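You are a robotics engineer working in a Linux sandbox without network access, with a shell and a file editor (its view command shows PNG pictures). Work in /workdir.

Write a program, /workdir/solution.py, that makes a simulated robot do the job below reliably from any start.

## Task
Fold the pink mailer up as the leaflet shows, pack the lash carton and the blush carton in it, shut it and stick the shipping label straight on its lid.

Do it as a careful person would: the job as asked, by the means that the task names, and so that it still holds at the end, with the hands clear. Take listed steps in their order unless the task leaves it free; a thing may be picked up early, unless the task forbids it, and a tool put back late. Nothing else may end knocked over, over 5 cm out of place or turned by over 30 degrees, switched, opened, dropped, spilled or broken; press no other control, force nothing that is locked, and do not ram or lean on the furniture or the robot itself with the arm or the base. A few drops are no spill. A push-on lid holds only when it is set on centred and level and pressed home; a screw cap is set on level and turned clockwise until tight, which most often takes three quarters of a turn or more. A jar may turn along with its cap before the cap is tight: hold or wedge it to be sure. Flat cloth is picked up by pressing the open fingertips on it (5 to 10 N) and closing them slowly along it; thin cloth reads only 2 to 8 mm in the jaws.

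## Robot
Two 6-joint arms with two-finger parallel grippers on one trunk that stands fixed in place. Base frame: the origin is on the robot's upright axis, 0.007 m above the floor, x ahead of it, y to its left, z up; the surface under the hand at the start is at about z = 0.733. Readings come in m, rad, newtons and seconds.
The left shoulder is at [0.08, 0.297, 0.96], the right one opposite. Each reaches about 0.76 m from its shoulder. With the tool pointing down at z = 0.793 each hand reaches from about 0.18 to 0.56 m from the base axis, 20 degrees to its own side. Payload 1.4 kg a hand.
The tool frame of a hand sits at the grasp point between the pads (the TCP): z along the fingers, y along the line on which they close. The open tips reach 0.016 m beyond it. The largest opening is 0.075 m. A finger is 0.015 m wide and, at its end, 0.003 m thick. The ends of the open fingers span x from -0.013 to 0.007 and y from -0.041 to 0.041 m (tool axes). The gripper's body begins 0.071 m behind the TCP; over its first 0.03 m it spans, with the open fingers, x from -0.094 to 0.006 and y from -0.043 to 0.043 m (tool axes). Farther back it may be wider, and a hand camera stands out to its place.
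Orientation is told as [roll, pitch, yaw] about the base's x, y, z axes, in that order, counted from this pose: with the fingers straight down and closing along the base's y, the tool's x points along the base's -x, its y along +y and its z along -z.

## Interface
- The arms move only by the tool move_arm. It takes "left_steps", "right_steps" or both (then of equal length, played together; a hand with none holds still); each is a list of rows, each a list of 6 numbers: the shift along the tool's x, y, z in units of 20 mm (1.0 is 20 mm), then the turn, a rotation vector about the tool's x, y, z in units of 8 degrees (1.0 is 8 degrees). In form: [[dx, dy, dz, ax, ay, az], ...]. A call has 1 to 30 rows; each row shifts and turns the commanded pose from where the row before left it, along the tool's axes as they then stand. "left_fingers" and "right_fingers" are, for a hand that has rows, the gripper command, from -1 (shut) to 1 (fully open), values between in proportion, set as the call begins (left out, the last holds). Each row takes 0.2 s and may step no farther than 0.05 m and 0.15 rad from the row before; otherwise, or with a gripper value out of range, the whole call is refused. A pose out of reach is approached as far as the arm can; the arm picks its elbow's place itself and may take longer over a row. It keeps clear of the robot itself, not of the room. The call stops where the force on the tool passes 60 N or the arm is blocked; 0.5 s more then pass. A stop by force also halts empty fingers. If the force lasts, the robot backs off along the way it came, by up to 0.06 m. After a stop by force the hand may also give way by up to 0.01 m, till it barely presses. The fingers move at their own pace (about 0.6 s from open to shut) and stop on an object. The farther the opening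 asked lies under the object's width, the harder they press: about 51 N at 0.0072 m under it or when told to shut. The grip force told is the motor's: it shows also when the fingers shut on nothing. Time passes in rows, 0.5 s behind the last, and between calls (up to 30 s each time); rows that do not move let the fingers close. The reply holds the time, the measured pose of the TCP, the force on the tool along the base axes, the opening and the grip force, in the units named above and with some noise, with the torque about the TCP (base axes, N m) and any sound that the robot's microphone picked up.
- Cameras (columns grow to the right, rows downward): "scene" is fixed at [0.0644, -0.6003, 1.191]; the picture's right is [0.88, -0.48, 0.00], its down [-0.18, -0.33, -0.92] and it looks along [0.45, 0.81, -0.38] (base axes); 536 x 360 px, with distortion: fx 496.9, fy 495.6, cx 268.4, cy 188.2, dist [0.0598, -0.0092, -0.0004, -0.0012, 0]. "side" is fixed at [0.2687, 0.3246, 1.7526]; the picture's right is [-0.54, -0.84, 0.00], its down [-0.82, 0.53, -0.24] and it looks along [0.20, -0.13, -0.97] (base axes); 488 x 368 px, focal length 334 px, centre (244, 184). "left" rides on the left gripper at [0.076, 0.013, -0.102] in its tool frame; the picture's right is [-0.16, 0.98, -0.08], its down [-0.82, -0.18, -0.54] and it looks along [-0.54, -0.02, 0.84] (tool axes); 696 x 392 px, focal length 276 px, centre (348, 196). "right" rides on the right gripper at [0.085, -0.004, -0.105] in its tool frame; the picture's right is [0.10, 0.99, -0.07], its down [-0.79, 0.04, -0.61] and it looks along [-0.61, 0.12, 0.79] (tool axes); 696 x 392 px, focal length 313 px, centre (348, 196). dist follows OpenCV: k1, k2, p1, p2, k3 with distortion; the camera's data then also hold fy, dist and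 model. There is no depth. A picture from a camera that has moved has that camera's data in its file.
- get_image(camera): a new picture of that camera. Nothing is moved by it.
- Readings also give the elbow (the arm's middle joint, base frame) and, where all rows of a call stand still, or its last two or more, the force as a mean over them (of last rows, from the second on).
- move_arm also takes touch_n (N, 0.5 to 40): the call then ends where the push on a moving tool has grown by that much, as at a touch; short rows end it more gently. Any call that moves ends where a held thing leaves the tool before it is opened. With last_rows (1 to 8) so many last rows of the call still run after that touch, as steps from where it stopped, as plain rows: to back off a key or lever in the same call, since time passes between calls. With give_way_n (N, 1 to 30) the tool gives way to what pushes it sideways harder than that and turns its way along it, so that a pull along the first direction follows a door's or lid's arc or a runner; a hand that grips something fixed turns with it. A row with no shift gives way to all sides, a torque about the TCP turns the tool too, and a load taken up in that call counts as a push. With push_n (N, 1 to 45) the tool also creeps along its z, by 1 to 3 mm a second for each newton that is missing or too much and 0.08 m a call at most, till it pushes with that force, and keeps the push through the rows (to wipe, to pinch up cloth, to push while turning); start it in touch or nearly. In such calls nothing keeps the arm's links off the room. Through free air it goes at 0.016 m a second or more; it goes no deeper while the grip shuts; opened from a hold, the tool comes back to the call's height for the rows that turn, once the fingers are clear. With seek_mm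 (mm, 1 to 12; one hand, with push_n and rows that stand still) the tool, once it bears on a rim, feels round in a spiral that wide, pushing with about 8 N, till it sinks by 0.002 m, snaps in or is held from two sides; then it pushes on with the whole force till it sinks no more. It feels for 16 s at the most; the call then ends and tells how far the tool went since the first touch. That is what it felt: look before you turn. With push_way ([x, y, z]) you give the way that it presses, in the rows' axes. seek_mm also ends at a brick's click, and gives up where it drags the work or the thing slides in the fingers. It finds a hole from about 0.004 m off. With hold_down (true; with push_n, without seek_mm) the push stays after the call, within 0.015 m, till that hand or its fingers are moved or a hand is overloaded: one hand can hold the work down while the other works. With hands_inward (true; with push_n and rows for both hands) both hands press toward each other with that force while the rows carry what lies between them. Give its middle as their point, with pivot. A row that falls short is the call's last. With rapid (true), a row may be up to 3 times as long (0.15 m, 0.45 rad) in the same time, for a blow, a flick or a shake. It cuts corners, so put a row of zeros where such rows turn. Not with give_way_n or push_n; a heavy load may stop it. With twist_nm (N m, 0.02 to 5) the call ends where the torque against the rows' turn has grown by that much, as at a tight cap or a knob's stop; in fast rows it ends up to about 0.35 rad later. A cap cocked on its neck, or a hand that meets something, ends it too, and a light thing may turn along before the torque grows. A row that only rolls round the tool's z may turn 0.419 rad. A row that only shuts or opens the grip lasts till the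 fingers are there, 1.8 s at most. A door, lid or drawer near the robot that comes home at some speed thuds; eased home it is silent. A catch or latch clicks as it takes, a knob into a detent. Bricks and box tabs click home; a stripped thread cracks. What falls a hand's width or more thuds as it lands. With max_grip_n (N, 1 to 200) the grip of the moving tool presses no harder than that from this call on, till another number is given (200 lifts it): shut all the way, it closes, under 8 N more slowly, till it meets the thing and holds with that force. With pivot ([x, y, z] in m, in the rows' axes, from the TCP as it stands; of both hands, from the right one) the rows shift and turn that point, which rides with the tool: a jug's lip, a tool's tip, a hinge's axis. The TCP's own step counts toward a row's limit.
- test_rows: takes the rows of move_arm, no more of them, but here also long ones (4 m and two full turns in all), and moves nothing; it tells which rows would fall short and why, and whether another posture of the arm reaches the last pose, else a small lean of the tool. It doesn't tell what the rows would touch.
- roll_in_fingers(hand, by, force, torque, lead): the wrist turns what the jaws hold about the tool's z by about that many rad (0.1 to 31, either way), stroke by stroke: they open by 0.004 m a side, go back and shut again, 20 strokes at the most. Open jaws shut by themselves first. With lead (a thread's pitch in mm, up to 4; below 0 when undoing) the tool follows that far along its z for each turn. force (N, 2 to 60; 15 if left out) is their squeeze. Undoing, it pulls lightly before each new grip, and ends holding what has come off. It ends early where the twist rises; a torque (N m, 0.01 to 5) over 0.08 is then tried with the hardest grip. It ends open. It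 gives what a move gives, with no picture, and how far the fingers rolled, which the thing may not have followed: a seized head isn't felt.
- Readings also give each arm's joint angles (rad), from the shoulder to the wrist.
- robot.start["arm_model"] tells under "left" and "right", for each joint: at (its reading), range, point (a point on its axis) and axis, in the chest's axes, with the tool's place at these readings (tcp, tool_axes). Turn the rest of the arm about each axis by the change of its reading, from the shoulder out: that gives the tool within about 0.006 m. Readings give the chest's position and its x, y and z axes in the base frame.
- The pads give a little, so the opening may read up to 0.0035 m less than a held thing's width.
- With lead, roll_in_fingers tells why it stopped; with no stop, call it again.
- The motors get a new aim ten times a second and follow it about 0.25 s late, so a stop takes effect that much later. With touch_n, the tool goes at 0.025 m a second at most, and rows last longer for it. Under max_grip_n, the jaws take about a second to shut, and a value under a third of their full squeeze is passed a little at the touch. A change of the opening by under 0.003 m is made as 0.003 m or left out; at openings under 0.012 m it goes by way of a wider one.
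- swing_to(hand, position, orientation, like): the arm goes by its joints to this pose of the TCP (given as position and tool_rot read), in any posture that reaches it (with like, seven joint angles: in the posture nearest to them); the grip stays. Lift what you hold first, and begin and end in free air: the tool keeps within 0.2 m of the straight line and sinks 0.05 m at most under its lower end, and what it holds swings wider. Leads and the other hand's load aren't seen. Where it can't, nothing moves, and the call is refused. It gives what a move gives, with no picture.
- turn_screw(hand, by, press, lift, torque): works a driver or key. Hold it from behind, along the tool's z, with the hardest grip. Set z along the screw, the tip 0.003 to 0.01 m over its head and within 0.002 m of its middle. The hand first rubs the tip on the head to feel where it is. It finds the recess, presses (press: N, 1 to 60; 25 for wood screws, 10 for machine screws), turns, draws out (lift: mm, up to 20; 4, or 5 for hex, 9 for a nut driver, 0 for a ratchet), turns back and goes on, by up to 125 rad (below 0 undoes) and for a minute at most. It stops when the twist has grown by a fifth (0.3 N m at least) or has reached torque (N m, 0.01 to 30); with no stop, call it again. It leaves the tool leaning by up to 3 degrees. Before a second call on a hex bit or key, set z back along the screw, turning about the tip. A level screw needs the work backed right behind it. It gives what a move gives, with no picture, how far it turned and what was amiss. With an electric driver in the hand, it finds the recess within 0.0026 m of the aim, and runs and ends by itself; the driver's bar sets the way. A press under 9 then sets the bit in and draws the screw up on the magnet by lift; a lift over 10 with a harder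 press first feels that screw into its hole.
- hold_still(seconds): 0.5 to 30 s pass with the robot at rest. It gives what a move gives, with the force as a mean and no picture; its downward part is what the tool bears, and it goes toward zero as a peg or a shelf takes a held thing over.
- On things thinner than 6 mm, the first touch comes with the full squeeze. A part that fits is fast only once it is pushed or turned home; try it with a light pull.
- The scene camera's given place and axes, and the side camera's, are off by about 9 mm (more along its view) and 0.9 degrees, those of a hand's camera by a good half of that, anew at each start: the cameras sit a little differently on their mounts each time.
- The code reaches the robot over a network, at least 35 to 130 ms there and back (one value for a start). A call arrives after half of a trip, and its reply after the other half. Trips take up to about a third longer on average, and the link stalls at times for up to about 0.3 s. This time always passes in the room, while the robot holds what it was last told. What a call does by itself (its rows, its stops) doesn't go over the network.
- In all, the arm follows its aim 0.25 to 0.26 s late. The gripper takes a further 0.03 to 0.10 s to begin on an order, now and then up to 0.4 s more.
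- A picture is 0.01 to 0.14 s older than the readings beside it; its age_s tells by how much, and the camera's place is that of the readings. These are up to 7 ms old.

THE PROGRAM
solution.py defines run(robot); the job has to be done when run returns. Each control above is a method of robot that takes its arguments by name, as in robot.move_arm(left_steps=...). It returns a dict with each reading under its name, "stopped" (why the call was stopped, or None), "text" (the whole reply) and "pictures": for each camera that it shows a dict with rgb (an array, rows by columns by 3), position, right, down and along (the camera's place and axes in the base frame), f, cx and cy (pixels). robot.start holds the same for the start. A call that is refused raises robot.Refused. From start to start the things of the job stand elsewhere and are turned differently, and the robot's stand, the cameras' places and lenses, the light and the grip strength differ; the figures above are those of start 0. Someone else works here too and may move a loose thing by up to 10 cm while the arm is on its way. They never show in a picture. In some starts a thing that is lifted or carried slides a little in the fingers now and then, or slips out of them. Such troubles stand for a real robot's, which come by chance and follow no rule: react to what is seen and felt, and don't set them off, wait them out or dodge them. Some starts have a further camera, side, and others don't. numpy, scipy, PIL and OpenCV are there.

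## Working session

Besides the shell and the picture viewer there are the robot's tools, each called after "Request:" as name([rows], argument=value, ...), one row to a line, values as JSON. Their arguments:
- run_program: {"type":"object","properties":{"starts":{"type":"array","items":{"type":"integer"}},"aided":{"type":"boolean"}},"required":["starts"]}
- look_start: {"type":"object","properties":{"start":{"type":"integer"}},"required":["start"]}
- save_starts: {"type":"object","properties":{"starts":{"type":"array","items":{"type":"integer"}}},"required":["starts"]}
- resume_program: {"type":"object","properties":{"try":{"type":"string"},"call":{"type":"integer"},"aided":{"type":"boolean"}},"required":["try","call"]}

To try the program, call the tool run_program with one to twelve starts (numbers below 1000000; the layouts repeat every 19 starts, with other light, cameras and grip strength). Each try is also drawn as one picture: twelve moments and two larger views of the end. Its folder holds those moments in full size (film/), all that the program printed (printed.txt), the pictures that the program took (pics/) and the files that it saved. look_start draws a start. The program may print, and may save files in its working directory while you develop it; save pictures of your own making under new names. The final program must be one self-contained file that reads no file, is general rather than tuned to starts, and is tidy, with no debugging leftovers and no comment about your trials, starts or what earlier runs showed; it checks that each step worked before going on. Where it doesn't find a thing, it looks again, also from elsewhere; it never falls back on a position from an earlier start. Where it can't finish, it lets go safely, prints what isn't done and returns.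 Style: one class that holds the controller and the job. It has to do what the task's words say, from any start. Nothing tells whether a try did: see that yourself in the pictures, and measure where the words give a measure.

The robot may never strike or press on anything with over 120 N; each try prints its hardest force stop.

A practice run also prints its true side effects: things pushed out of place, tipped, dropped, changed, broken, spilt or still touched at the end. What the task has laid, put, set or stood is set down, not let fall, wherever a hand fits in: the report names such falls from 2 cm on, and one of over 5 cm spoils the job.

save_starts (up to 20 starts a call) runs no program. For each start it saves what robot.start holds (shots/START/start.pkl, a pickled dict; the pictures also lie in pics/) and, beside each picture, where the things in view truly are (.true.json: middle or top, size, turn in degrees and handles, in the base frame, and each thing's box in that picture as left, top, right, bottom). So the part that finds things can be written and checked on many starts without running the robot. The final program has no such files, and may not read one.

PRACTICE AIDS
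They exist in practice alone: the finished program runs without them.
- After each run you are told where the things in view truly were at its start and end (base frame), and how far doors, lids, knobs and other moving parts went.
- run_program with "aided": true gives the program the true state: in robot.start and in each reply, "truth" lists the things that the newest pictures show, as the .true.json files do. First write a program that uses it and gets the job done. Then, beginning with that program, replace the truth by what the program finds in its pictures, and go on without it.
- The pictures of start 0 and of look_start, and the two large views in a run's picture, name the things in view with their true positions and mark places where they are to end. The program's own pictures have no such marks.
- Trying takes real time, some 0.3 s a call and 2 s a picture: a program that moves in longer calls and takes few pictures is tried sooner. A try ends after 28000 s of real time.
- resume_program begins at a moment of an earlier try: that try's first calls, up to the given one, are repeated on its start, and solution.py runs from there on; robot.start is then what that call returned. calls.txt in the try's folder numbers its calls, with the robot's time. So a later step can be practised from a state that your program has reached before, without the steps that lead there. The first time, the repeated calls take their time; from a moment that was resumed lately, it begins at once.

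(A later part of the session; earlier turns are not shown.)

```bash
cd /workdir && cat > s.sh <<'E'
#!/bin/bash
# summary of the last real run
./last.sh | grep -E "^##|seen|!|Error|==|\{'flat|carton |$1" | tr -s ' ' | cut -c1-${W:-170} | sed -z 's/\n== state/ ==/g'
E
chmod +x s.sh; ./s.sh pressed
```

```text
## runs/087_start107 == 30 cal
{'flat': [400.0, 0.0], 'right': [420.0, 50.0], 'left': [415.0, 30.0], 'walls': [455.0, 40.0]} [455.9 555.9]
 lash carton [595. 325. 745.] -130 0 blush carton [501. 415. 746.] 15 0 shipping label [ 519. -463. 812.] -136 0
[48 49.3] seen box[0 0 0] 0  == 48 room
[59 60.8] seen box[16 4 0] -5 
[68 67.3] seen box[15 3 0] -5 
[73 67.3] seen box[0 0 0] 0  == 73 placed
[94 98.5] seen box[0 2 0] 0 bw=22 lbe=23 == 94 ajar == 106 front
[126 153.4] seen box[ 12 -16 2] 1 tilt1 bw=66 lbe=20 l=15 == 126 back
[133 157.1] seen box[ 9 -12 0] -0 bw=60 lbe=20 l=28 == 133 poseR
[145 175.3] seen box[ 8 18 0] -0 bw=55 fw=69 lbe=20 llw=-7 l=35 == 145 crease
[162 208.0] seen box[ -9 -52 8] -1 tilt8 bw=39 fw=66 lbe=20 llw=-5 l=52 rbe=60 == 162 rears
[171 217.7] seen box[ 9 -42 8] 6 tilt8 bw=46 lbe=20 llw=-5 l=49 rbe=60
 ! 172 219.1 ["right hand out of reach, approached as far as the arm can: row 1 (row 1: the arm would meet the robot's body; short by 0.009 m and 0.017 rad)"]
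send:513 <move:487 <roll_side:1163 <<lambda>:1534 <experiment:1565 RuntimeError('a move fell short (out of reach)')
## runs/087_start19 == 30 cal
{'flat': [400.0, 120.0], 'right': [420.0, 200.0], 'left': [415.0, 90.0], 'walls': [425.0, 140.0]} [297.6 710.4]
 lash carton [492. 514. 740.] -24 0 blush carton [378. 599. 739.] -137 0 shipping label [ 469. -223. 806.] -63 0
[48 46.4] seen box[0 0 0] 1  == 48 room
[58 56.4] seen box[ 4 30 0] -16 
[68 64.0] seen box[ 8 22 0] -13 
[77 71.2] seen box[ 7 11 0] -4 
[82 71.2] seen box[0 0 0] -0  == 82 placed
[103 101.2] seen box[1 1 0] 0 bw=23 lbe=21 == 103 ajar == 115 front
[135 154.3] seen box[ 6 -16 2] -0 tilt2 bw=62 lbe=19 l=18 == 135 back
[142 158.0] seen box[ 7 -25 0] 0 bw=59 lbe=19 lfe=16 l=27 == 142 poseR
[154 175.3] seen box[1 7 0] -3 bw=54 fw=93 lbe=19 llw=-4 l=33 rfe=-36 == 154 crease
[171 207.2] seen box[ -7 -23 1] -5 bw=48 fw=93 lbe=19 l=38 rbe=67 rfe=-36 == 171 rears
[180 216.1] seen box[ 2 -13 0] 0 bw=65 lbe=19 l=27 rbe=67 rfe=-36 riw=4 row=7 rwt=4
[190 229.4] pressed 14 r[ 79 -15 56] F[ 4 -9 29] w29.8 box[ -3 -13 0] -3 fw=78 lbe=19 l=30 rbe=90 rfe=-46 riw=104 row=90 rwt=27
[192 230.9] pressed 22 r[ 80 -15 54] F[ 4 -9 39] w28.8 box[ -3 -13 0] -3 fw=78 lbe=19 l=30 rbe=90 rfe=-46 riw=105 row=90 rwt=30
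[194 232.8] pressed 30 r[ 78 -16 54] F[ 9 -10 45] w28.2 box[ -3 -13 0] -3 fw=78 lbe=19 l=29 rbe=90 rfe=-46 riw=105 row=90 rwt=32
[201 234.4] seen box[ -3 -13 0] -2 fw=78 lbe=19 l=29 rbe=90 rfe=-46 riw=104 row=90 rwt=32 == 201 rside
[210 243.7] seen box[-11 20 1] -1 tilt1 bw=62 fw=77 lfe=-30 l=19 rbe=90 rfe=-42 riw=113 row=90 rwt=24 == 210 swap
[225 269.7] seen box[ 4 12 0] -11 bw=64 fw=83 lfe=43 rbe=89 rfe=-62 riw=113 row=90 rwt=26 == 225 lears
[233 275.7] seen box[ 11 -17 1] 1 tilt1 bw=64 fw=80 rbe=90 rfe=-50 riw=113 row=90 rwt=27
[243 288.1] pressed 14 l[-97 3 14] F[-1 -0 17] w0.0 box[-12 13 0] 0 fw=87 lbe=19 lfe=17 lwt=28 rbe=90 rfe=-68 riw=106 row=90 rwt=30
[245 289.6] pressed 22 l[-96 2 10] F[ 1 -4 24] w0.0 box[-12 13 0] 0 fw=83 lbe=19 lfe=11 lwt=28 rbe=92 rfe=-64 riw=106 row=90 rwt=30
[247 291.1] pressed 30 l[-96 -4 5] F[-2 -2 32] w0.0 box[-12 13 0] 0 fw=83 lbe=19 lfe=10 lwt=28 rbe=92 rfe=-64 riw=106 row=90 rwt=29
[254 292.7] seen box[-12 13 0] 0 fw=83 lbe=19 lfe=25 lwt=28 rbe=93 rfe=-64 riw=106 row=91 rwt=29 == 254 lside
[262 299.2] seen box[ 92 -57 0] 23 fw=80 l=19 rbe=76 rfe=-36 riw=68 row=51 rwt=25 == 262 tray
[277 319.8] seen box[ 50 -40 1] 6 lbe=19 lwt=27 rbe=82 rfe=-24 riw=67 row=52 rwt=23 == 277 ridges
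```

```bash
cd /workdir && for s in 19 107; do sed -n '/state.*ajar/,/state.*poseR/p' runs/087_start$s/out.txt | tr -s ' ' | cut -c1-170; done; grep -n -A32 "def raise_back_wall" dev/e_fold_v3.py | tail -21 | cut -c1-200; grep -A8 "def hold_lid" dev/e_fold_v3.py | cut -c1-220
```

```text
== state 103 ajar
[105 106.7] V True l[-136 -81 35] F[-5 3 1] w0.0 box[ 0 -0 0] -0 bw=23 lbe=21 lfe=40
[107 110.3] before l[-150 -90 21] F[ 3 -2 2] w30.1 box[ 0 -0 0] 0 bw=23 lbe=21 lfe=15
[108 111.3] in l[-127 -91 20] F[-2 -1 -2] w30.1 box[ 0 -0 0] 0 bw=23 lbe=21 lfe=16
[109 112.3] under l[-108 -89 26] F[-3 -0 -1] w30.1 box[ 0 -0 0] 0 bw=23 lbe=21 lfe=36
[110 113.4] grip l[-113 -88 20] F[-0 -1 1] w2.2 box[ 1 -0 0] 0 bw=22 lbe=21 lfe=41
[111 116.0] 50 l[-115 -61 37] F[ 2 -3 3] w2.2 box[0 1 0] -0 bw=22 fw=53 lbe=21 lfe=40
[112 118.8] over l[-115 -61 38] F[-1 -1 5] w2.2 box[ 1 -1 0] -1 bw=22 fw=52 lbe=21 lfe=39
[114 121.3] pinch r[ 46 -75 23] F[-0 -1 3] w2.6 box[ 1 -1 0] -2 bw=22 fw=52 lbe=21 lfe=39
[115 122.9] off l[-148 -54 68] F[ 1 -0 -1] w26.2 box[0 1 1] -1 tilt1 bw=22 fw=48 lbe=21 lfe=22
== state 115 front
[116 125.7] by l[-157 160 42] F[ 3 -9 1] w71.7 box[0 2 1] -1 tilt1 fw=48 lbe=21 lfe=22 BENT{'l': 9}
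[117 127.1] in l[-78 165 37] F[-3 10 -2] w71.7 box[0 2 2] -1 tilt1 bw=22 fw=48 lbe=21 BENT{'l': 8}
[118 128.7] swung l[-90 155 95] F[-2 6 -3] w27.8 r[ 45 -68 31] F[ 0 -1 0] w2.2 box[ 2 8 13] -2 tilt4 bw=36 fw=52 lbe=21 llw=8
[119 130.3] swung l[-97 114 154] F[-3 4 -2] w9.0 r[ 42 -59 41] F[ 0 -1 0] w2.2 box[-2 5 38] -2 tilt24 bw=34 fw=91 lbe=21 llw=16
[120 131.5] swung l[-100 53 207] F[-2 2 -2] w9.0 r[ 41 -58 50] F[ 5 -5 2] w2.2 box[-5 -9 62] -1 tilt43 bw=35 fw=116 lbe=21 llw=12
[121 132.9] swung l[-101 -3 231] F[-3 5 0] w9.0 r[ 42 -62 46] F[-2 2 -1] w2.2 box[ -5 -21 66] -0 tilt56 bw=38 fw=128 lbe=21 llw=9
[122 134.1] lid l[-101 0 231] F[-2 2 -0] w2.2 r[ 43 -63 45] F[ 1 -0 0] w2.2 box[ -5 -24 66] -0 tilt57 bw=36 fw=130 lbe=21 llw=11
[123 135.9] down l[-104 58 120] F[ 2 -4 1] w2.2 r[ 45 -64 31] F[ 2 -3 2] w2.2 box[-4 -7 3] 2 tilt1 bw=80 fw=85 lbe=21 llw=10 l=8
[125 138.8] deep l[-92 87 128] F[-4 5 0] w14.1 r[ 41 -70 28] F[ 5 -5 8] w2.2 box[ -4 -10 2] -0 tilt1 bw=68 fw=88 lbe=21 llw=7 l=5
[126 140.0] grip l[-92 83 127] F[-1 -3 5] w2.6 r[ 42 -69 27] F[ 1 -1 -0] w2.2 box[-4 -7 0] -0 bw=71 fw=82 lbe=21 l=9
[127 144.0] off r[201 -12 149] F[-1 -2 -1] w30.1 box[-1 -8 1] -0 bw=70 lbe=21 l=9
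[128 146.6] over l[-84 -21 113] F[-2 0 7] w2.6 box[ 3 -11 2] 1 tilt1 bw=104 fw=69 lbe=20 lfe=16 low=-3 l=35
[130 154.3] back l[-81 76 130] F[ 0 -7 -0] w2.6 box[ 6 -16 2] -0 tilt2 bw=62 lbe=19 l=18
[135 154.3] seen box[ 6 -16 2] -0 tilt2 bw=62 lbe=19 l=18
== state 135 back
[137 158.0] hold l[-83 69 124] F[0 6 8] w2.6 box[ 7 -25 0] 0 bw=59 lbe=19 lfe=16 l=26 BENT{'l': 10}
[142 158.0] seen box[ 7 -25 0] 0 bw=59 lbe=19 lfe=16 l=27
== state 142 poseR
== state 94 ajar
[96 104.5] V True l[-131 -84 40] F[-6 -2 2] w0.0 box[1 1 0] 1 bw=22 lbe=23 lfe=47
[98 108.3] before l[-150 -88 20] F[ 1 -2 3] w30.0 box[1 1 0] 1 bw=22 lbe=23 lfe=19
[99 109.3] in l[-127 -88 22] F[-1 1 -0] w30.0 box[1 1 0] 1 bw=22 lbe=23 lfe=21
[100 110.4] under l[-111 -88 26] F[-5 -2 1] w30.0 box[1 1 0] 1 bw=22 lbe=23 lfe=35
[101 111.4] grip l[-115 -88 20] F[-3 -3 4] w2.0 box[1 2 0] 1 bw=22 lbe=23 lfe=41
[102 114.0] 50 l[-117 -60 37] F[ 1 -1 1] w2.0 box[1 3 0] 1 bw=22 fw=51 lbe=23 lfe=43
[103 116.9] over l[-117 -60 37] F[0 0 4] w2.0 box[2 2 0] 0 bw=22 fw=51 lbe=23 lfe=42
[105 119.5] pinch r[ 44 -71 24] F[-2 -0 3] w2.3 box[2 2 0] 0 bw=22 fw=51 lbe=23 lfe=42
[106 121.1] off l[-149 -52 69] F[-0 4 -2] w26.1 box[2 3 1] -0 tilt1 bw=22 fw=48 lbe=23 lfe=21
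== state 106 front
[107 124.2] by l[-155 161 43] F[-1 -3 3] w72.6 box[2 4 1] -0 tilt1 fw=48 lbe=23 lfe=21 BENT{'l': 8}
[108 125.7] in l[-77 165 43] F[-1 5 -1] w72.6 box[2 4 1] -0 tilt1 bw=22 fw=48 lbe=23 BENT{'l': 8}
[109 127.3] swung l[-89 150 92] F[ 0 -2 -1] w27.1 r[ 41 -66 33] F[-0 -1 -2] w2.3 box[ 2 9 15] -1 tilt4 bw=36 fw=51 lbe=23 llw=8 BENT{'l': 3}
[110 128.6] swung l[-96 111 154] F[-1 8 -3] w8.3 r[ 40 -56 42] F[ 0 1 -0] w2.3 box[-2 5 38] -1 tilt24 bw=36 fw=90 lbe=23 llw=14
[111 130.0] swung l[-97 54 212] F[-0 2 0] w8.3 r[ 41 -59 48] F[-2 0 -0] w2.3 box[ -1 -10 55] 1 tilt40 bw=38 fw=113 lbe=23 llw=9
[112 131.3] swung l[-98 -4 234] F[ 0 4 -1] w8.3 r[ 43 -62 43] F[-2 4 -2] w2.3 box[ 1 -21 60] 1 tilt55 bw=40 fw=127 lbe=23 llw=7
[113 132.6] lid l[-98 -1 235] F[-0 4 0] w2.0 r[ 46 -63 42] F[-0 1 0] w2.0 box[ 2 -25 60] 1 tilt57 bw=37 fw=129 lbe=23 llw=10
[114 134.4] down l[-99 61 129] F[ 0 -4 6] w2.0 r[ 47 -65 31] F[ 3 -2 5] w2.0 box[ 3 -9 1] 2 bw=76 fw=85 lbe=23 llw=9 l=12
[116 137.9] deep l[-86 88 130] F[-2 10 0] w14.2 r[ 45 -64 31] F[ 2 -2 9] w2.0 box[ 4 -6 2] -0 tilt1 bw=68 fw=87 lbe=23 llw=5 l=5
[117 139.1] grip l[-85 86 127] F[-3 -9 4] w2.3 r[ 44 -65 30] F[ 2 -1 4] w2.0 box[ 4 -4 0] -0 bw=70 fw=82 lbe=23 l=10
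[118 142.9] off r[197 -10 148] F[ 0 -6 -2] w30.0 box[ 4 -4 0] -0 bw=69 lbe=23 l=10
[119 145.6] over l[-75 -22 114] F[-1 3 7] w2.3 box[ 9 -10 3] -1 tilt1 bw=108 fw=69 lbe=23 lfe=15 llw=4 low=-6 lwt=4 l=31
[121 153.4] back l[-76 75 131] F[-1 -6 -2] w2.3 box[ 12 -16 2] 1 tilt1 bw=66 lbe=20 l=15
[126 153.4] seen box[ 12 -16 2] 1 tilt1 bw=66 lbe=20 l=15
== state 126 back
[128 157.1] hold l[-80 77 125] F[-1 -3 8] w2.3 box[ 9 -12 0] -0 bw=60 lbe=20 l=27 BENT{'l': 2}
[133 157.1] seen box[ 9 -12 0] -0 bw=60 lbe=20 l=28
== state 133 poseR
125-            self.move(fingers={"left": gap + 3}, left=[lid(angle, pull, 0, lift, tilt, dip, rake, gap)], right=[wall(front, -pull, lift=lift)]); status(self, "swung", "left", "right"); angle==58 a
126-        self.grip("left"); status(self, "lid", "left", "right")
127-        self.note(self.robot.hold_still(seconds=7)); status(self, "held", "left")
128-        depth = self.place_of("left")[0] + 96 + self.place_of("right")[0] + 45
129-        wing = lambda angle, pull, press, lift=0, tilt=0: lid(angle, (0, -pull, -press), depth, lift, tilt, 30, 11)
130-        self.move(left=[wing(90, 3, 1, 15, 78), wing(90, 3, 2, 15, 62)], right=[wall(66, (0, 3, 1), lift=15), wall(86, (0, 3, 2), lift=15)]); status(self, "crease", "left", "right")
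131-        self.move(left=[wing(90, 3, 4, 12, 45), wing(90, 3, 4, 8, 22), wing(88, 2, 4)],
132-                  right=[wall(angle, (0, pull, up), lift=z) for angle, pull, up, z in ((80, 3, 4, 12), (80, 3, 3, 8), (84, 1.5, -1, 0))]); status(self, "down", "left", "right"); snap(self, "l")
133-        self.move(left=[wing(84, 0.5, 7)], right=[wall(84)])
134-        self.move(fingers={"right": 30}, right=[wall(84, back=back) for back in (0, 0, 60)] + [self.stand_by("right")]); status(self, "off", "right")
135-        self.move(left=[wing(100, 1, 8), wing(115, 1, 7), wing(132, 0.5, 6)]); status(self, "over", "left"); snap(self, "f")
136-        self.note(self.robot.hold_still(seconds=5))
137-        self.move(left=[wing(120, 0, 3), wing(100, 0, 2), wing(80, 0, 1)]); status(self, "back", "left")
138-
139-    def on_lid_corner(self, hand, wall, lid=0, press=0, pull=0, back=0):
140-        along = slant(90, -45)
141-        return self.near(hand, (-74, 194, CARD / 2) - back * along, along, (0, -1, 0), (0, -pull, -press),
142-                         on=folded({"back": wall, "lid": lid})["lid"], at=(-25, 56, 120))
143-
144-    def hold_lid(self, hand):
145-        self.move(fingers={hand: 30}, **{hand: [self.shifted(hand, (0, 0, 0))] * 2})
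    def hold_lid(self, hand):
        self.move(fingers={hand: 30}, **{hand: [self.shifted(hand, (0, 0, 0))] * 2})
        relocate(self)
        self.move(**{hand: [self.on_lid_corner(hand, self.angles["back"], self.angles["lid"], back=back) for back in (30, 0)]}); status(self, "deep", hand)
        self.grip(hand)
        self.move(**{hand: [self.on_lid_corner(hand, 84, press=1)]})

    def bear_down(self, hand, point):
        """Sets the mailer down lightly, so that it comes to rest unstrained, and then presses it on the table."""
```

```bash
cd /workdir && grep -E "swung|\] lid|held|crease|down|over|back|deep|hold" runs/067_start9/out.txt | tr -s ' ' | cut -c1-150 | head -24; sed -n 121,123p dev/e_fold_v3.py; grep -E "\] (over|back|down|deep|grip|hold) " /tmp/o9 | grep "bw=" | sed -n 3,10p | tr -s ' ' | cut -c1-130; grep -o "m.dof_solimp.*" rep.py | cut -c1-500
```

```text
[26 31.6] hold r[ 1 29 7] F[ 2 -1 28] w0.0 box[0 0 0] -0 
[35 48.5] over l[-115 -63 41] F[-1 -1 4] w2.1 box[1 2 1] -1 fw=51 lfe=42
[41 58.4] swung l[-85 152 124] F[-0 -4 0] w68.7 r[ 49 -109 131] F[ 1 -2 1] w2.1 box[ -0 -39 103] -0 tilt4 bw=6 fw=50 lfe=23 llw=11 l=4
[42 60.0] swung l[-91 157 125] F[-0 2 -2] w27.3 r[ 46 -90 96] F[ 1 -3 0] w2.2 box[ -2 -23 78] -0 tilt8 bw=7 fw=73 llw=13 l=4
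[43 61.2] swung l[-93 138 156] F[-2 8 -2] w8.8 r[ 44 -68 60] F[ 3 -3 1] w2.2 box[ -4 -11 59] -0 tilt28 bw=6 fw=104 llw=19 l=3
[44 62.6] swung l[-95 76 209] F[-1 4 -1] w8.7 r[ 43 -58 50] F[ 1 -3 1] w2.1 box[ -6 -17 67] -0 tilt51 bw=6 fw=128 llw=16 l=3
[45 63.8] swung l[-99 13 238] F[-0 4 -2] w8.8 r[ 37 -62 48] F[ 1 0 -2] w2.2 box[-11 -29 74] 2 tilt65 bw=11 fw=133 llw=12 l=4
[46 65.0] swung l[-100 -39 250] F[-2 5 1] w8.8 r[ 37 -68 47] F[-1 -0 2] w2.2 box[-12 -43 78] 2 tilt76 bw=13 fw=136 llw=8 l=5
[47 66.0] lid l[-101 -37 251] F[-1 4 -1] w2.2 r[ 37 -68 46] F[ 1 -1 -1] w2.2 box[-12 -45 78] 2 tilt78 bw=12 fw=137 llw=10
[48 73.6] held l[-101 -37 251] F[-0 3 0] w2.2 box[-12 -46 78] 2 tilt79 bw=10 fw=138 llw=10 l=3 rfe=-5
[49 75.0] crease l[-101 1 238] F[-1 5 0] w2.2 r[ 41 -58 51] F[ 4 -7 0] w2.2 box[-10 -27 72] 4 tilt57 bw=27 fw=140 llw=8 l=8 rfe=-7
[50 76.9] down l[-95 60 120] F[-0 -3 2] w2.2 r[ 46 -65 28] F[ 2 -4 0] w2.1 box[-5 -7 2] 2 tilt1 bw=78 fw=86 llw=10 l=9
[53 83.5] over l[-93 -30 93] F[1 0 6] w2.2 box[ -2 -12 4] -0 tilt2 bw=127 fw=82 lfe=4 llw=10 l=5
[55 91.3] back l[-96 76 121] F[ 2 -6 1] w2.2 box[-3 1 2] 3 tilt1 bw=77 lfe=4 llw=8
== state 56 back
[59 93.9] deep l[-72 93 129] F[-1 -7 0] w30.2 box[ 0 -1 0] 3 bw=70 llw=6 BENT{'l': 6}
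[63 100.2] hold l[-70 79 133] F[-1 6 10] w2.1 box[-7 5 1] -0 bw=81 fw=82 lfe=4 llw=5 BENT{'l': 6}
[78 132.6] hold l[-75 46 120] F[ 4 -2 6] w2.1 box[ 2 -42 6] 8 tilt6 bw=59 llw=5 l=32 rbe=19 rlw=87 BENT{'l': 9}
        stages = ((55, 110, -6, 0, 1.0, -18, 27, 66), (66, 70, 8, 15, 1.2, -14, 27, 24), (78, 30, 28, 35, 1.4, -4, 27, 6), (80, 15, 50, 58, 1.4, 12, 22, 6),
                  (70, 15, 68, 76, 1.4, 22, 15, 6), (62, 15, 80, 90, 1.6, 30, 11, 6))
        pulls = [stage[4] * slant(180 + stage[3], 90) for stage in stages]
[59 76.9] over l[-116 -60 35] F[-0 -2 4] w2.5 box[ 0 -1 -0] -1 bw=21 fw=51 lbe=19 lfe=42 | R.tip>floor:26
[70 92.0] down l[-105 63 132] F[-1 -1 6] w1.6 r[ 42 -62 29] F[ 0 -3 3] w2.4 box[-5 -4 -0] 2 bw=78 fw=83 lbe=18 lfe=13 llw=10 l=10 
[72 94.8] deep l[-88 89 133] F[-4 9 3] w14.1 r[ 42 -61 29] F[ 0 -1 7] w2.4 box[-2 -1 2] -0 tilt2 bw=70 fw=86 lbe=18 lfe=13 llw=4 l
[73 95.9] grip l[-86 86 132] F[-2 -1 5] w2.6 r[ 43 -61 28] F[-1 2 2] w2.4 box[-1 0 0] -1 bw=74 fw=81 lbe=18 lfe=13 l=6 | L.fin>tuc
[75 101.7] over l[-79 -38 98] F[-5 2 13] w2.6 box[ 7 -3 -0] -0 bw=136 fw=70 lbe=3 lfe=14 l=-4 | 
[77 108.8] back l[-76 77 134] F[ 1 -8 -1] w2.6 box[ 7 -3 0] -2 bw=80 fw=68 lbe=13 lfe=14 l=3 | 
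[81 112.0] hold l[-82 71 133] F[-2 4 12] w2.7 box[ 3 -3 -0] -1 bw=80 fw=68 lbe=13 lfe=14 l=6 BENT{'l': 2} | 
[107 159.5] hold l[-81 64 134] F[-2 5 12] w2.6 box[ 4 -2 -0] -1 bw=84 fw=85 lbe=14 lfe=14 l=4 rbe=87 rfe=86 | 
m.dof_solimp[m.jnt_dofadr[s.j],:2]=.999; m.dof_solref[m.jnt_dofadr[s.j],0]=.004; m.qpos_spring[s.q]=s.rest; m.jnt_stiffness[s.j]=s.My*(.92-.25*(1-np.exp(-(pk-13*D)/.5)))/(pk-(pk-13*D)*.5)
```

```bash
cd /workdir && python3 - <<'E'
p='src/e_fold.py'; s=open(p).read()
s=s.replace("self.move(left=[corner(100, 2, 10, 2), corner(115, 2, 10, 2), corner(132, 2, 8, 1)])","self.move(left=[corner(wall, -3, press, pull, at=None) for wall, press, pull in ((88, 9, 2.5), (100, 9, 1.7), (115, 8, 1), (134, 6.5, 0.5))])")
s=s.replace("self.move(left=[corner(120, 0, 3), corner(100, 0, 2), corner(82, 0, 1)])","self.move(left=[corner(wall, 0, press, at=None) for wall, press in ((120, 3), (100, 2), (82, 1))])")
s=s.replace("def on_lid_corner(self, hand, wall, lid=0, press=0, pull=0, back=0):","def on_lid_corner(self, hand, wall, lid=0, press=0, pull=0, back=0, at=(-25, 56, 120)):").replace('["lid"], at=(-25, 56, 120))','["lid"], at=at)')
open(p,'w').write(s)
p='rep.py'; s=open(p).read()
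s=s.replace("(.92-.25*(1-","(.92-.1*(1-")
open(p,'w').write(s)
E
./m.sh front n=9 k=2 nokeep=1 | tail -7 | tr -s ' ' | cut -c1-150; sed -n '/state.*room/,/state.*placed/p' runs/087_start19/out.txt | tr -s ' ' | cut -c1-170;  sed -n '/state.*room/,/state.*placed/p' runs/087_start107/out.txt | tr -s ' ' | cut -c1-170
```

```text
[12 99.2] off r[196 -12 149] F[ 0 -5 -1] w30.0 box[ 3 -10 -0] -1 bw=70 fw=70 lbe=18 lfe=14 l=10 | R.pad>front:1
[13 101.5] over l[-78 -25 112] F[-4 2 10] w2.6 box[ 8 -9 1] -1 tilt1 bw=115 fw=68 lbe=17 lfe=14 low=-3 l=18 | 
[15 108.6] back l[-76 75 132] F[ 1 -8 -2] w2.6 box[ 8 -10 1] -2 bw=75 fw=66 lbe=13 lfe=14 l=6 | 
[17 108.6] seen box[ 8 -10 1] -2 bw=75 fw=66 lbe=13 lfe=14 l=6 | 
[19 111.8] hold l[-82 71 131] F[-2 4 11] w2.6 box[ 4 -8 -0] -1 bw=76 fw=66 lbe=13 lfe=14 l=10 BENT{'l': 3} | 
[21 111.8] seen box[ 4 -8 -0] -1 bw=76 fw=66 lbe=13 lfe=14 l=10 | 
took 4 s
== state 48 room
[51 51.6] over l[-175 66 10] F[-0 -1 -0] w0.0 r[177 59 10] F[ 0 -0 1] w0.0 box[ 1 61 0] -25 
[52 55.0] slid 39 to -1 l[-167 -12 3] F[-7 6 4] w0.0 r[169 46 1] F[ 6 -11 5] w0.0 box[ 3 31 0] -17 
[58 56.4] seen box[ 4 30 0] -16 
[61 59.9] over l[-176 18 9] F[0 1 1] w0.0 r[175 12 10] F[ 0 -2 0] w0.0 box[-0 16 0] -25 
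[62 62.6] slid 35 to 8 l[-153 -22 3] F[-5 7 7] w0.0 r[171 43 1] F[ 4 -10 5] w0.0 box[ 9 19 0] -14 
[68 64.0] seen box[ 8 22 0] -13 
[70 67.4] over l[-131 126 9] F[ 1 7 -2] w0.0 r[143 -89 9] F[-0 1 0] w0.0 box[ 6 19 0] -14 
[71 69.8] slid 34 to 10 l[-137 113 3] F[2 8 5] w0.0 r[159 -67 2] F[-3 2 2] w0.0 box[11 22 0] -8 
[77 71.2] seen box[ 7 11 0] -4 
[82 71.2] seen box[0 0 0] -0 
== state 82 placed
== state 48 room
[52 55.9] over l[-57 155 7] F[ 7 10 -2] w0.0 r[ 178 -106 10] F[ 2 -1 0] w0.0 box[61 25 0] -24 
[53 59.3] slid 19 to 10 l[-132 97 2] F[2 8 4] w0.0 r[158 -82 2] F[-0 -5 4] w0.0 box[21 9 0] -9 
[59 60.8] seen box[16 4 0] -5 
[61 63.5] over l[-138 89 9] F[-1 -3 -0] w0.0 r[168 -82 10] F[1 0 0] w0.0 box[16 4 0] -5 
[62 65.9] slid 31 to 10 l[-137 90 1] F[1 6 6] w0.0 r[158 -82 2] F[-2 -5 4] w0.0 box[16 4 0] -5 
[68 67.3] seen box[15 3 0] -5 
[73 67.3] seen box[0 0 0] 0 
== state 73 placed
```

```bash
cd /workdir && sed -i 's/(.92-.1\*(1-/(.92-s.soft*(1-/; s/        T=s.T=layout(int(n));/        s.soft=k.get("soft",.1); T=s.T=layout(int(n));/' rep.py && cat > sw.py <<'E'
"""sw.py state 'regex' common... -- variant1 -- variant2 ; a variant is k=v words, values may be lists a,b"""
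import sys,io,re,itertools,contextlib,multiprocessing as mp,rep
def one(a):
    tag,pat,o,lab=a; b=io.StringIO()
    with contextlib.redirect_stdout(b): rep.trial(None if tag=='-' else tag,nokeep=1,**o)
    out=[]
    for l in b.getvalue().split('\n'):
        if re.search(pat,l) or 'Error' in l:
            l=re.sub(r'^\[.*?\] ','',l); l=re.sub(DROP,'',l); out.append(re.sub(' +',' ',l).replace('[ ','[').strip())
    return lab+' :: '+' ; '.join(out)
import os
DROP=os.environ.get('DROP',r' F\[.*?\]|\|.*| [lr](be|fe|iw|ow|wt|lw)=-?\d+')
if __name__=='__main__':
    tag,pat,*w=sys.argv[1:]; ks=[x.split('=') for x in w]; jobs=[]
    for c in itertools.product(*[v.split(',') for k,v in ks]):
        jobs.append((tag,pat,{k:float(x) for (k,v),x in zip(ks,c)},' '.join(x for (k,v),x in zip(ks,c) if ',' in v)))
    with mp.Pool(2) as p:
        for r in p.imap(one,jobs): print(r[:int(os.environ.get('W',220))])
E
python3 - <<'E'
p='src/e_fold.py'; s=open(p).read()
s=s.replace("corner(wall, -3, press, pull, at=None) for wall, press, pull in ((88, 9, 2.5), (100, 9, 1.7), (115, 8, 1), (134, 6.5, 0.5))])","corner(wall, -O('lag', 3), press + O('pr', 0), pull, at=None) for wall, press, pull in ((92, 9, 2.5), (105, 9, 1.7), (120, 8, 1), (138, 6.5, 0.5))])")
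open(p,'w').write(s)
p='dev/devlib.py'; s=open(p).read()
s+="OPT={}\ndef O(k,v): return OPT.get(k,v)\n"
open(p,'w').write(s)
p='rep.py'; s=open(p).read()
s=s.replace("R.opt=o\n","R.opt=S.OPT=o\n")
open(p,'w').write(s)
E
./b.sh 99; python3 sw.py front '\] (over|back) ' n=9 k=1 lag=3,10,16 pr=0,4 soft=0,.25 mut=.25,.9
```

```text
3 0 0 .25 :: over l[-78 -28 110] w2.6 box[11 -32 -0] -0 bw=93 fw=65 l=44 ; back l[-75 75 132] w2.6 box[10 -26 5] -2 tilt5 bw=56 fw=64 l=22
3 0 0 .9 :: over l[-83 -35 100] w2.6 box[3 -2 1] 0 bw=129 fw=68 l=6 ; back l[-77 77 133] w2.6 box[7 -2 0] -2 bw=80 fw=67 l=3
3 0 .25 .25 :: over l[-77 -38 100] w2.6 box[10 -6 0] -1 bw=129 fw=70 l=7 ; back l[-76 76 133] w2.6 box[7 -7 0] -2 bw=77 fw=68 l=5
3 0 .25 .9 :: over l[-84 -28 110] w2.6 box[0 -2 2] -0 tilt1 bw=116 fw=72 l=23 ; back l[-78 79 136] w2.6 box[6 -4 0] -1 bw=76 fw=70 l=7
3 4 0 .25 :: over l[-80 -43 90] w2.6 box[9 -104 -0] 1 bw=37 fw=66 l=95 ; back l[-78 75 129] w2.6 box[4 -45 20] -3 tilt1 bw=36 fw=66 l=45
3 4 0 .9 :: over l[-84 -39 96] w2.6 box[3 -2 -0] 1 bw=134 fw=67 ; back l[-77 77 133] w2.6 box[7 -2 1] -2 bw=80 fw=67
3 4 .25 .25 :: over l[-77 -41 96] w2.6 box[9 -4 -0] -1 bw=136 fw=70 ; back l[-76 76 133] w2.7 box[7 -6 0] -2 bw=78 fw=68 l=4
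3 4 .25 .9 :: over l[-85 -37 102] w2.6 box[1 -2 0] 0 bw=127 fw=71 l=9 ; back l[-79 79 136] w2.6 box[5 -1 0] -1 bw=78 fw=69 l=5
10 0 0 .25 :: over l[-77 -21 112] w2.6 box[11 -57 -0] -0 bw=70 fw=65 l=59 ; back l[-76 75 131] w2.6 box[8 -35 8] -2 tilt7 bw=42 fw=65 l=33
10 0 0 .9 :: over l[-84 -25 109] w2.6 box[2 -2 1] 0 tilt1 bw=124 fw=68 l=6 ; back l[-78 78 133] w2.6 box[7 -1 1] -1 bw=80 fw=67
10 0 .25 .25 :: over l[-76 -22 115] w2.6 box[9 -11 1] -1 bw=111 fw=69 l=21 ; back l[-75 75 132] w2.6 box[8 -10 0] -2 bw=75 fw=69 l=7
10 0 .25 .9 :: over l[-85 -18 116] w2.6 box[0 -2 1] -0 tilt1 bw=112 fw=72 l=20 ; back l[-78 79 136] w2.6 box[6 -3 0] -1 bw=77 fw=70 l=6
10 4 0 .25 :: over l[-80 -38 93] w2.6 box[9 -108 -0] 0 bw=35 fw=66 l=90 ; back l[-78 75 129] w2.6 box[4 -42 13] -3 tilt5 bw=36 fw=66 l=41
10 4 0 .9 :: over l[-84 -30 104] w2.6 box[2 -2 0] 0 bw=131 fw=68 l=-3 ; back l[-78 77 133] w2.6 box[7 -0 1] -2 bw=81 fw=67
10 4 .25 .25 :: over l[-77 -22 115] w2.6 box[8 -12 1] -1 bw=110 fw=69 l=21 ; back l[-76 76 133] w2.6 box[7 -8 0] -2 bw=77 fw=68 l=6
10 4 .25 .9 :: over l[-85 -18 116] w2.6 box[0 -2 1] -0 tilt1 bw=112 fw=72 l=20 ; back l[-79 79 136] w2.6 box[6 -2 0] -1 bw=78 fw=70 l=5
16 0 0 .25 :: over l[-78 -19 112] w2.6 box[11 -71 -0] -1 bw=60 fw=66 l=63 ; back l[-76 75 131] w2.6 box[8 -36 8] -2 tilt7 bw=41 fw=66 l=33
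16 0 0 .9 :: over l[-84 -14 116] w2.6 box[2 -1 1] -0 tilt1 bw=118 fw=69 l=7 ; back l[-78 78 133] w2.6 box[6 -0 1] -1 bw=80 fw=67
16 0 .25 .25 :: over l[-79 -10 121] w2.6 box[7 -32 -0] -0 bw=85 fw=69 l=40 ; back l[-75 75 133] w2.6 box[8 -26 4] -2 tilt4 bw=56 fw=68 l=22
16 0 .25 .9 :: over l[-85 -11 121] w2.6 box[0 -2 1] -0 bw=111 fw=72 l=15 ; back l[-79 79 136] w2.6 box[5 0 0] -1 bw=80 fw=70 l=3
16 4 0 .25 :: over l[-80 -33 97] w2.6 box[9 -108 -0] -0 bw=35 fw=66 l=83 ; back l[-78 75 129] w2.6 box[4 -39 9] -2 tilt7 bw=36 fw=66 l=38
16 4 0 .9 :: over l[-85 -18 113] w2.6 box[2 -2 1] -0 bw=123 fw=69 ; back l[-78 78 133] w2.6 box[7 -0 1] -1 bw=81 fw=67
16 4 .25 .25 :: over l[-82 -48 83] w2.7 box[5 -132 19] 0 tilt19 bw=34 fw=69 l=100 ; back l[-78 75 129] w2.7 box[1 -44 19] -2 tilt1 bw=38 fw=68 l=45
16 4 .25 .9 :: over l[-85 -11 121] w2.6 box[0 -2 1] -0 bw=111 fw=72 l=15 ; back l[-79 79 136] w2.6 box[5 0 -0] -1 bw=80 fw=70 l=3
```

```bash
cd /workdir && python3 - <<'E'
p='src/e_fold.py'; s=open(p).read()
a=s.index('        self.move(fingers={"right": 30}, right=[wall(80, back=back)'); b=s.index("        self.note(self.robot.hold_still(seconds=5))")
s=s[:a]+'''        if O("m", 0) == 0:
            self.move(left=[corner(95, 0, 10, 4, at=None), corner(O("w", 110), 0, 12, 3, at=None)], right=[wall(76, (0, 3, -4)), wall(72, (0, 2, -4))]); status(self, "pre", "left", "right")
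            self.move(fingers={"right": 20}, right=[wall(72, back=back) for back in (0, 0, 60)] + [self.near("right", (-200, -70, 150), slant(20, 25), slant(90, -120))],
                      left=[corner(O("w", 110), 0, 12, 1.5, at=None)]); status(self, "off", "right")
            self.move(left=[corner(wall, 0, press + O('pr', 0), pull, at=None) for wall, press, pull in ((122, 10, 1), (136, 8, 0.5))]); status(self, "over", "left"); snap(self, "f")
        else:
            strip = lambda z, press=0: self.near("right", (-195, -10, z), slant(35, 10), slant(90, -170), (0, 0, -press))
            self.move(left=[corner(70, 0, 2, 0)])
            self.move(fingers={"right": 30}, right=[wall(80, back=back) for back in (0, 0, 60)] + [strip(90)]); status(self, "off", "right")
            self.move(fingers={"right": 0}, right=[strip(10), strip(3), strip(3, 25)]); status(self, "pre", "left", "right")
            self.move(left=[corner(wall, 0, press + O('pr', 0), pull, at=None) for wall, press, pull in ((92, 9, 3), (105, 10, 2.5), (120, 10, 1.5), (136, 8, 0.5))]); status(self, "over", "left"); snap(self, "f")
'''+s[b:]
open(p,'w').write(s)
E
./b.sh 99; DROP=' F\[.*?\]| [lr](be|fe|iw|ow|wt|lw)=-?\d+| w\d\.\d| r\[.*?\]|[LR].(tip|pad)>\S+| fw=\d+' python3 sw.py front '\] (pre|over) ' n=9 k=1 m=0,1 pr=0,3 soft=-.1,.2 mut=.2,.9
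```

```text
0 0 -.1 .2 :: pre l[-88 16 125] box[1 -1 0] -0 bw=107 l=3 | ; over l[-78 -37 99] box[11 -9 0] -1 bw=127 l=9 |
0 0 -.1 .9 :: pre l[-89 15 126] box[-1 -1 0] -1 bw=107 l=3 | ; over l[-86 -35 101] box[1 -3 1] 1 tilt1 bw=127 l=9 |
0 0 .2 .2 :: pre l[-85 15 127] box[1 1 0] -1 bw=108 | ; over l[-77 -40 96] box[10 -4 -0] -0 bw=134 |
0 0 .2 .9 :: pre l[-87 14 131] box[-1 -2 -0] -0 bw=105 l=4 | ; over l[-85 -30 108] box[-0 -2 1] -0 tilt1 bw=118 l=21 |
0 3 -.1 .2 :: pre l[-88 16 125] box[1 -1 0] -0 bw=107 l=3 | ; over l[-78 -41 96] box[12 -8 -0] -1 bw=133 |
0 3 -.1 .9 :: pre l[-89 15 126] box[-1 -1 0] -1 bw=107 l=3 | ; over l[-86 -39 97] box[1 -3 0] 1 bw=133 |
0 3 .2 .2 :: pre l[-85 15 127] box[1 1 0] -1 bw=108 | ; over l[-77 -41 95] box[10 -4 -0] -0 bw=136 |
0 3 .2 .9 :: pre l[-87 14 131] box[-1 -2 -0] -0 bw=105 l=4 | ; over l[-85 -36 103] box[-0 -2 0] -0 bw=126 l=11 |
1 0 -.1 .2 :: pre l[-82 103 122] box[12 3 0] 3 bw=62 l=12 | ; over l[-81 -31 99] box[8 2 1] 2 bw=128 l=7 | R.fin>right_wing:10
1 0 -.1 .9 :: pre l[-86 102 123] box[5 -2 1] 2 tilt1 bw=60 l=14 | ; over l[-81 -25 107] box[5 -2 1] 2 tilt1 bw=115 l=23 |
1 0 .2 .2 :: pre l[-81 103 125] box[11 5 0] 3 bw=65 l=9 | ; over l[-79 -34 96] box[6 5 0] 2 bw=134 | R.fin>right_wing:8
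1 0 .2 .9 :: pre l[-86 101 127] box[5 -4 0] 3 bw=59 l=14 | ; over l[-81 -23 111] box[5 -4 1] 3 bw=105 l=33 |
1 3 -.1 .2 :: pre l[-82 103 122] box[12 3 0] 3 bw=62 l=12 | ; over l[-81 -33 96] box[7 2 0] 2 bw=132 | R.fin>right_wing:16
1 3 -.1 .9 :: pre l[-86 102 123] box[5 -2 1] 2 tilt1 bw=60 l=14 | ; over l[-82 -26 106] box[5 -2 1] 2 tilt1 bw=116 l=21 |
1 3 .2 .2 :: pre l[-81 103 125] box[11 5 0] 3 bw=65 l=9 | ; over l[-80 -35 95] box[6 5 0] 2 bw=136 | R.fin>right_wing:4
1 3 .2 .9 :: pre l[-86 101 127] box[5 -4 0] 3 bw=59 l=14 | ; over l[-81 -23 111] box[5 -4 0] 3 bw=105 l=33 |
```

```bash
cd /workdir && python3 - <<'E'
p='src/e_fold.py'; s=open(p).read()
a=s.index('        if O("m", 0) == 0:'); b=s.index("        self.note(self.robot.hold_still(seconds=5))")
s=s[:a]+'''        over = lambda angle, press, pull=0: corner(angle, 0, press, pull, at=None)
        self.move(left=[over(95, 10, 4), over(110, 12, 3)], right=[wall(76, (0, 3, -4)), wall(72, (0, 2, -4))]); status(self, "pre", "left", "right")
        self.move(fingers={"right": 20}, left=[over(110, 12, 1.5)], right=[wall(72, back=back) for back in (0, 0, 60)] + [self.stand_by("right", -70)]); status(self, "off", "right")
        self.move(left=[over(122, 13, 1), over(136, 11, 0.5)]); status(self, "over", "left"); snap(self, "f")
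'''+s[b:]
s=s.replace("self.move(left=[corner(wall, 0, press, at=None) for wall, press in ((120, 3), (100, 2), (82, 1))])","self.move(left=[over(120, 3), over(100, 2), over(82, 1)])")
s=s.replace("def stand_by(self, hand):\n        return self.near(hand, (-200, -10, 150)","def stand_by(self, hand, y=-10):\n        return self.near(hand, (-200, y, 150)")
open(p,'w').write(s)
p='src/d_plan.py'; s=open(p).read()
s=s.replace('''        self.move(**{hand: path[-3:] for hand, path in paths.items()})
''','''        for _ in range(2):
            lags = {hand: (self.goal[hand][0] - self.tip(hand))[:3, 3] * [1, 1, 0] for hand in SIDE}
            if max(map(np.linalg.norm, lags.values())) > 10:
                self.move(**{hand: [(self.goal[hand][0], self.goal[hand][1] + [np.clip(0.18 * lag, -6, 6), (0, 0, 0)])]
                             for hand, lag in lags.items()}); status(self, "slid on", *SIDE)
        self.move(**{hand: path[-3:] for hand, path in paths.items()})
''')
open(p,'w').write(s)
E
./b.sh 14
```

```text
(no output)
```

Request:
run_program(starts=[19,107], aided=true)

```text
start 19: the program ran to its end; ended at 314 s after 273 calls; force stops 0; side effects: none; picture: runs/088_start19/film.png
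truly, at the start (base frame, m): pink mailer middle [0.448, 0.125, 0.734], turned -116.0 degrees; lash carton middle [0.499, 0.513, 0.742], turned -24.0 degrees; pink mailer inside top [0.452, 0.124, 0.736], turned -116.0 degrees; blush carton middle [0.406, 0.391, 0.741], turned -83.0 degrees; shipping label middle [0.472, -0.224, 0.808], turned -63.0 degrees; pink mailer right front ear middle [0.317, 0.057, 0.734], turned to -0.0 degrees (shut 90.0, open 0.0); pink mailer right inner wall middle [0.36, -0.053, 0.734], turned to 0.0 degrees (shut 90.0, open 0.0); pink mailer right wall top middle [0.375, -0.022, 0.734], turned to 0.0 degrees (shut 90.0, open 0.0); pink mailer right outer wall middle [0.39, 0.009, 0.734], turned to -0.0 degrees (shut 90.0, open 0.0); pink mailer front wall middle [0.37, 0.164, 0.734], turned to 0.0 degrees (shut 90.0, open 0.0); pink mailer right back ear middle [0.472, -0.021, 0.734], turned to 0.0 degrees (shut 90.0, open 0.0); pink mailer left front ear middle [0.424, 0.271, 0.734], turned to -0.0 degrees (shut 90.0, open 0.0); pink mailer back wall middle [0.527, 0.086, 0.734], turned to -0.0 degrees (shut 90.0, open 0.0); pink mailer right lid wing middle [0.556, -0.051, 0.734], turned to 0.0 degrees (shut 90.0, open 0.0); pink mailer left outer wall middle [0.506, 0.242, 0.734], turned to -0.0 degrees (shut 90.0, open 0.0); label feeder middle [0.508, -0.206, 0.77], turned -63.0 degrees
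truly, at the end (base frame, m): pink mailer middle [0.421, 0.093, 0.734], turned -95.0 degrees; lash carton middle [0.499, 0.513, 0.742], turned -24.0 degrees; pink mailer inside top [0.425, 0.093, 0.736], turned -95.0 degrees; blush carton middle [0.384, 0.596, 0.741], turned -137.0 degrees; shipping label middle [0.472, -0.224, 0.808], turned -63.0 degrees; pink mailer left inner wall middle [0.439, 0.286, 0.754], turned to 1.0 degrees (shut 90.0, open 0.0); pink mailer right inner wall middle [0.403, -0.098, 0.757], turned to 1.1 degrees (shut 90.0, open 0.0); pink mailer right front ear middle [0.346, -0.02, 0.763], turned to -0.2 degrees (shut 90.0, open 0.0); pink mailer left front ear middle [0.39, 0.193, 0.77], turned to 85.6 degrees (shut 90.0, open 0.0); pink mailer left wall top middle [0.436, 0.257, 0.736], turned to 29.9 degrees (shut 90.0, open 0.0); pink mailer right wall top middle [0.406, -0.07, 0.736], turned to 35.0 degrees (shut 90.0, open 0.0); pink mailer left outer wall middle [0.433, 0.223, 0.734], turned to 0.0 degrees (shut 90.0, open 0.0); pink mailer right outer wall middle [0.409, -0.036, 0.734], turned to -0.0 degrees (shut 90.0, open 0.0); pink mailer left back ear middle [0.476, 0.197, 0.769], turned to 56.3 degrees (shut 90.0, open 0.0); pink mailer left lid wing middle [0.522, 0.195, 0.848], turned to 0.3 degrees (shut 90.0, open 0.0); pink mailer right back ear middle [0.453, -0.009, 0.77], turned to 81.0 degrees (shut 90.0, open 0.0)
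truly, parts that move: pink mailer right front ear turns from 90 (shut) to 0 (open) degrees: -0 at the start, -73.8 to 9.3 on the way, -0.2 at the end; pink mailer right inner wall turns from 90 (shut) to 0 (open) degrees: 0 at the start, 0 to 15.1 on the way, 1.1 at the end; pink mailer right wall top turns from 90 (shut) to 0 (open) degrees: 0 at the start, 0 to 35.4 on the way, 35 at the end; pink mailer right outer wall turns from 90 (shut) to 0 (open) degrees: -0 at the start, -0 to 3.8 on the way, -0 at the end; pink mailer front wall turns from 90 (shut) to 0 (open) degrees: 0 at the start, 0 to 161.9 on the way, 67.2 at the end; pink mailer right back ear turns from 90 (shut) to 0 (open) degrees: 0 at the start, -1.4 to 172 on the way, 81 at the end; pink mailer left front ear turns from 90 (shut) to 0 (open) degrees: -0 at the start, -27.9 to 166.2 on the way, 85.6 at the end; pink mailer back wall turns from 90 (shut) to 0 (open) degrees: -0 at the start, -0 to 135.4 on the way, 74.8 at the end

start 107: the program ran to its end; ended at 215 s after 167 calls; force stops 0; side effects: order box lid is still touched; order box left dust is still touched; order box right inner is still touched; picture: runs/088_start107/film.png
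truly, at the start (base frame, m): pink mailer middle [0.431, -0.052, 0.739], turned -104.0 degrees; lash carton middle [0.59, 0.329, 0.746], turned -130.0 degrees; pink mailer inside top [0.435, -0.053, 0.741], turned -104.0 degrees; blush carton middle [0.572, 0.235, 0.747], turned -6.0 degrees; shipping label middle [0.515, -0.459, 0.813], turned -136.0 degrees; pink mailer right outer wall middle [0.4, -0.178, 0.739], turned to -0.0 degrees (shut 90.0, open 0.0); pink mailer right front ear middle [0.318, -0.147, 0.739], turned to -0.0 degrees (shut 90.0, open 0.0); pink mailer right wall top middle [0.391, -0.212, 0.739], turned to 0.0 degrees (shut 90.0, open 0.0); pink mailer right inner wall middle [0.383, -0.245, 0.739], turned to 0.0 degrees (shut 90.0, open 0.0); pink mailer right back ear middle [0.486, -0.19, 0.739], turned to 0.0 degrees (shut 90.0, open 0.0); pink mailer front wall middle [0.346, -0.031, 0.739], turned to 0.0 degrees (shut 90.0, open 0.0); pink mailer back wall middle [0.517, -0.074, 0.739], turned to -0.0 degrees (shut 90.0, open 0.0); pink mailer right lid wing middle [0.574, -0.202, 0.739], turned to 0.0 degrees (shut 90.0, open 0.0); pink mailer left front ear middle [0.377, 0.085, 0.739], turned to -0.0 degrees (shut 90.0, open 0.0); pink mailer lid middle [0.601, -0.095, 0.739], turned to -0.0 degrees (shut 90.0, open 0.0); pink mailer left outer wall middle [0.463, 0.074, 0.739], turned to -0.0 degrees (shut 90.0, open 0.0)
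truly, at the end (base frame, m): pink mailer middle [0.316, 0.058, 0.755], turned -98.0 degrees; lash carton middle [0.59, 0.329, 0.746], turned -130.0 degrees; pink mailer inside top [0.32, 0.058, 0.756], turned -98.0 degrees; blush carton middle [0.496, 0.42, 0.747], turned 16.0 degrees; shipping label middle [0.515, -0.459, 0.813], turned -136.0 degrees; pink mailer left lid wing middle [0.439, 0.153, 0.832], turned to -2.6 degrees (shut 90.0, open 0.0); pink mailer right inner wall middle [0.293, -0.138, 0.767], turned to 7.1 degrees (shut 90.0, open 0.0); pink mailer right wall top middle [0.295, -0.105, 0.758], turned to 7.8 degrees (shut 90.0, open 0.0); pink mailer right outer wall middle [0.299, -0.071, 0.756], turned to 2.3 degrees (shut 90.0, open 0.0); pink mailer lid middle [0.423, 0.044, 0.832], turned to 50.2 degrees (shut 90.0, open 0.0); pink mailer left back ear middle [0.404, 0.165, 0.765], turned to 22.5 degrees (shut 90.0, open 0.0); pink mailer tuck flap middle [0.428, 0.043, 0.914], turned to 0.0 degrees (shut 90.0, open 0.0); pink mailer right back ear middle [0.366, -0.053, 0.776], turned to 70.5 degrees (shut 90.0, open 0.0); pink mailer back wall middle [0.395, 0.047, 0.758], turned to 52.8 degrees (shut 90.0, open 0.0); pink mailer right front ear middle [0.241, -0.053, 0.801], turned to 0.4 degrees (shut 90.0, open 0.0); pink mailer left outer wall middle [0.334, 0.187, 0.756], turned to 0.7 degrees (shut 90.0, open 0.0)
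truly, parts that move: pink mailer right outer wall turns from 90 (shut) to 0 (open) degrees: -0 at the start, -0 to 2.3 on the way, 2.3 at the end; pink mailer right front ear turns from 90 (shut) to 0 (open) degrees: -0 at the start, -0 to 0.9 on the way, 0.4 at the end; pink mailer right wall top turns from 90 (shut) to 0 (open) degrees: 0 at the start, 0 to 7.8 on the way, 7.8 at the end; pink mailer right inner wall turns from 90 (shut) to 0 (open) degrees: 0 at the start, 0 to 7.3 on the way, 7.1 at the end; pink mailer right back ear turns from 90 (shut) to 0 (open) degrees: 0 at the start, -0.1 to 151.4 on the way, 70.5 at the end; pink mailer front wall turns from 90 (shut) to 0 (open) degrees: 0 at the start, 0 to 127.7 on the way, 63.5 at the end; pink mailer back wall turns from 90 (shut) to 0 (open) degrees: -0 at the start, -0 to 108.8 on the way, 52.8 at the end; pink mailer right lid wing turns from 90 (shut) to 0 (open) degrees: 0 at the start, 0 to 0 on the way, 0 at the end
```

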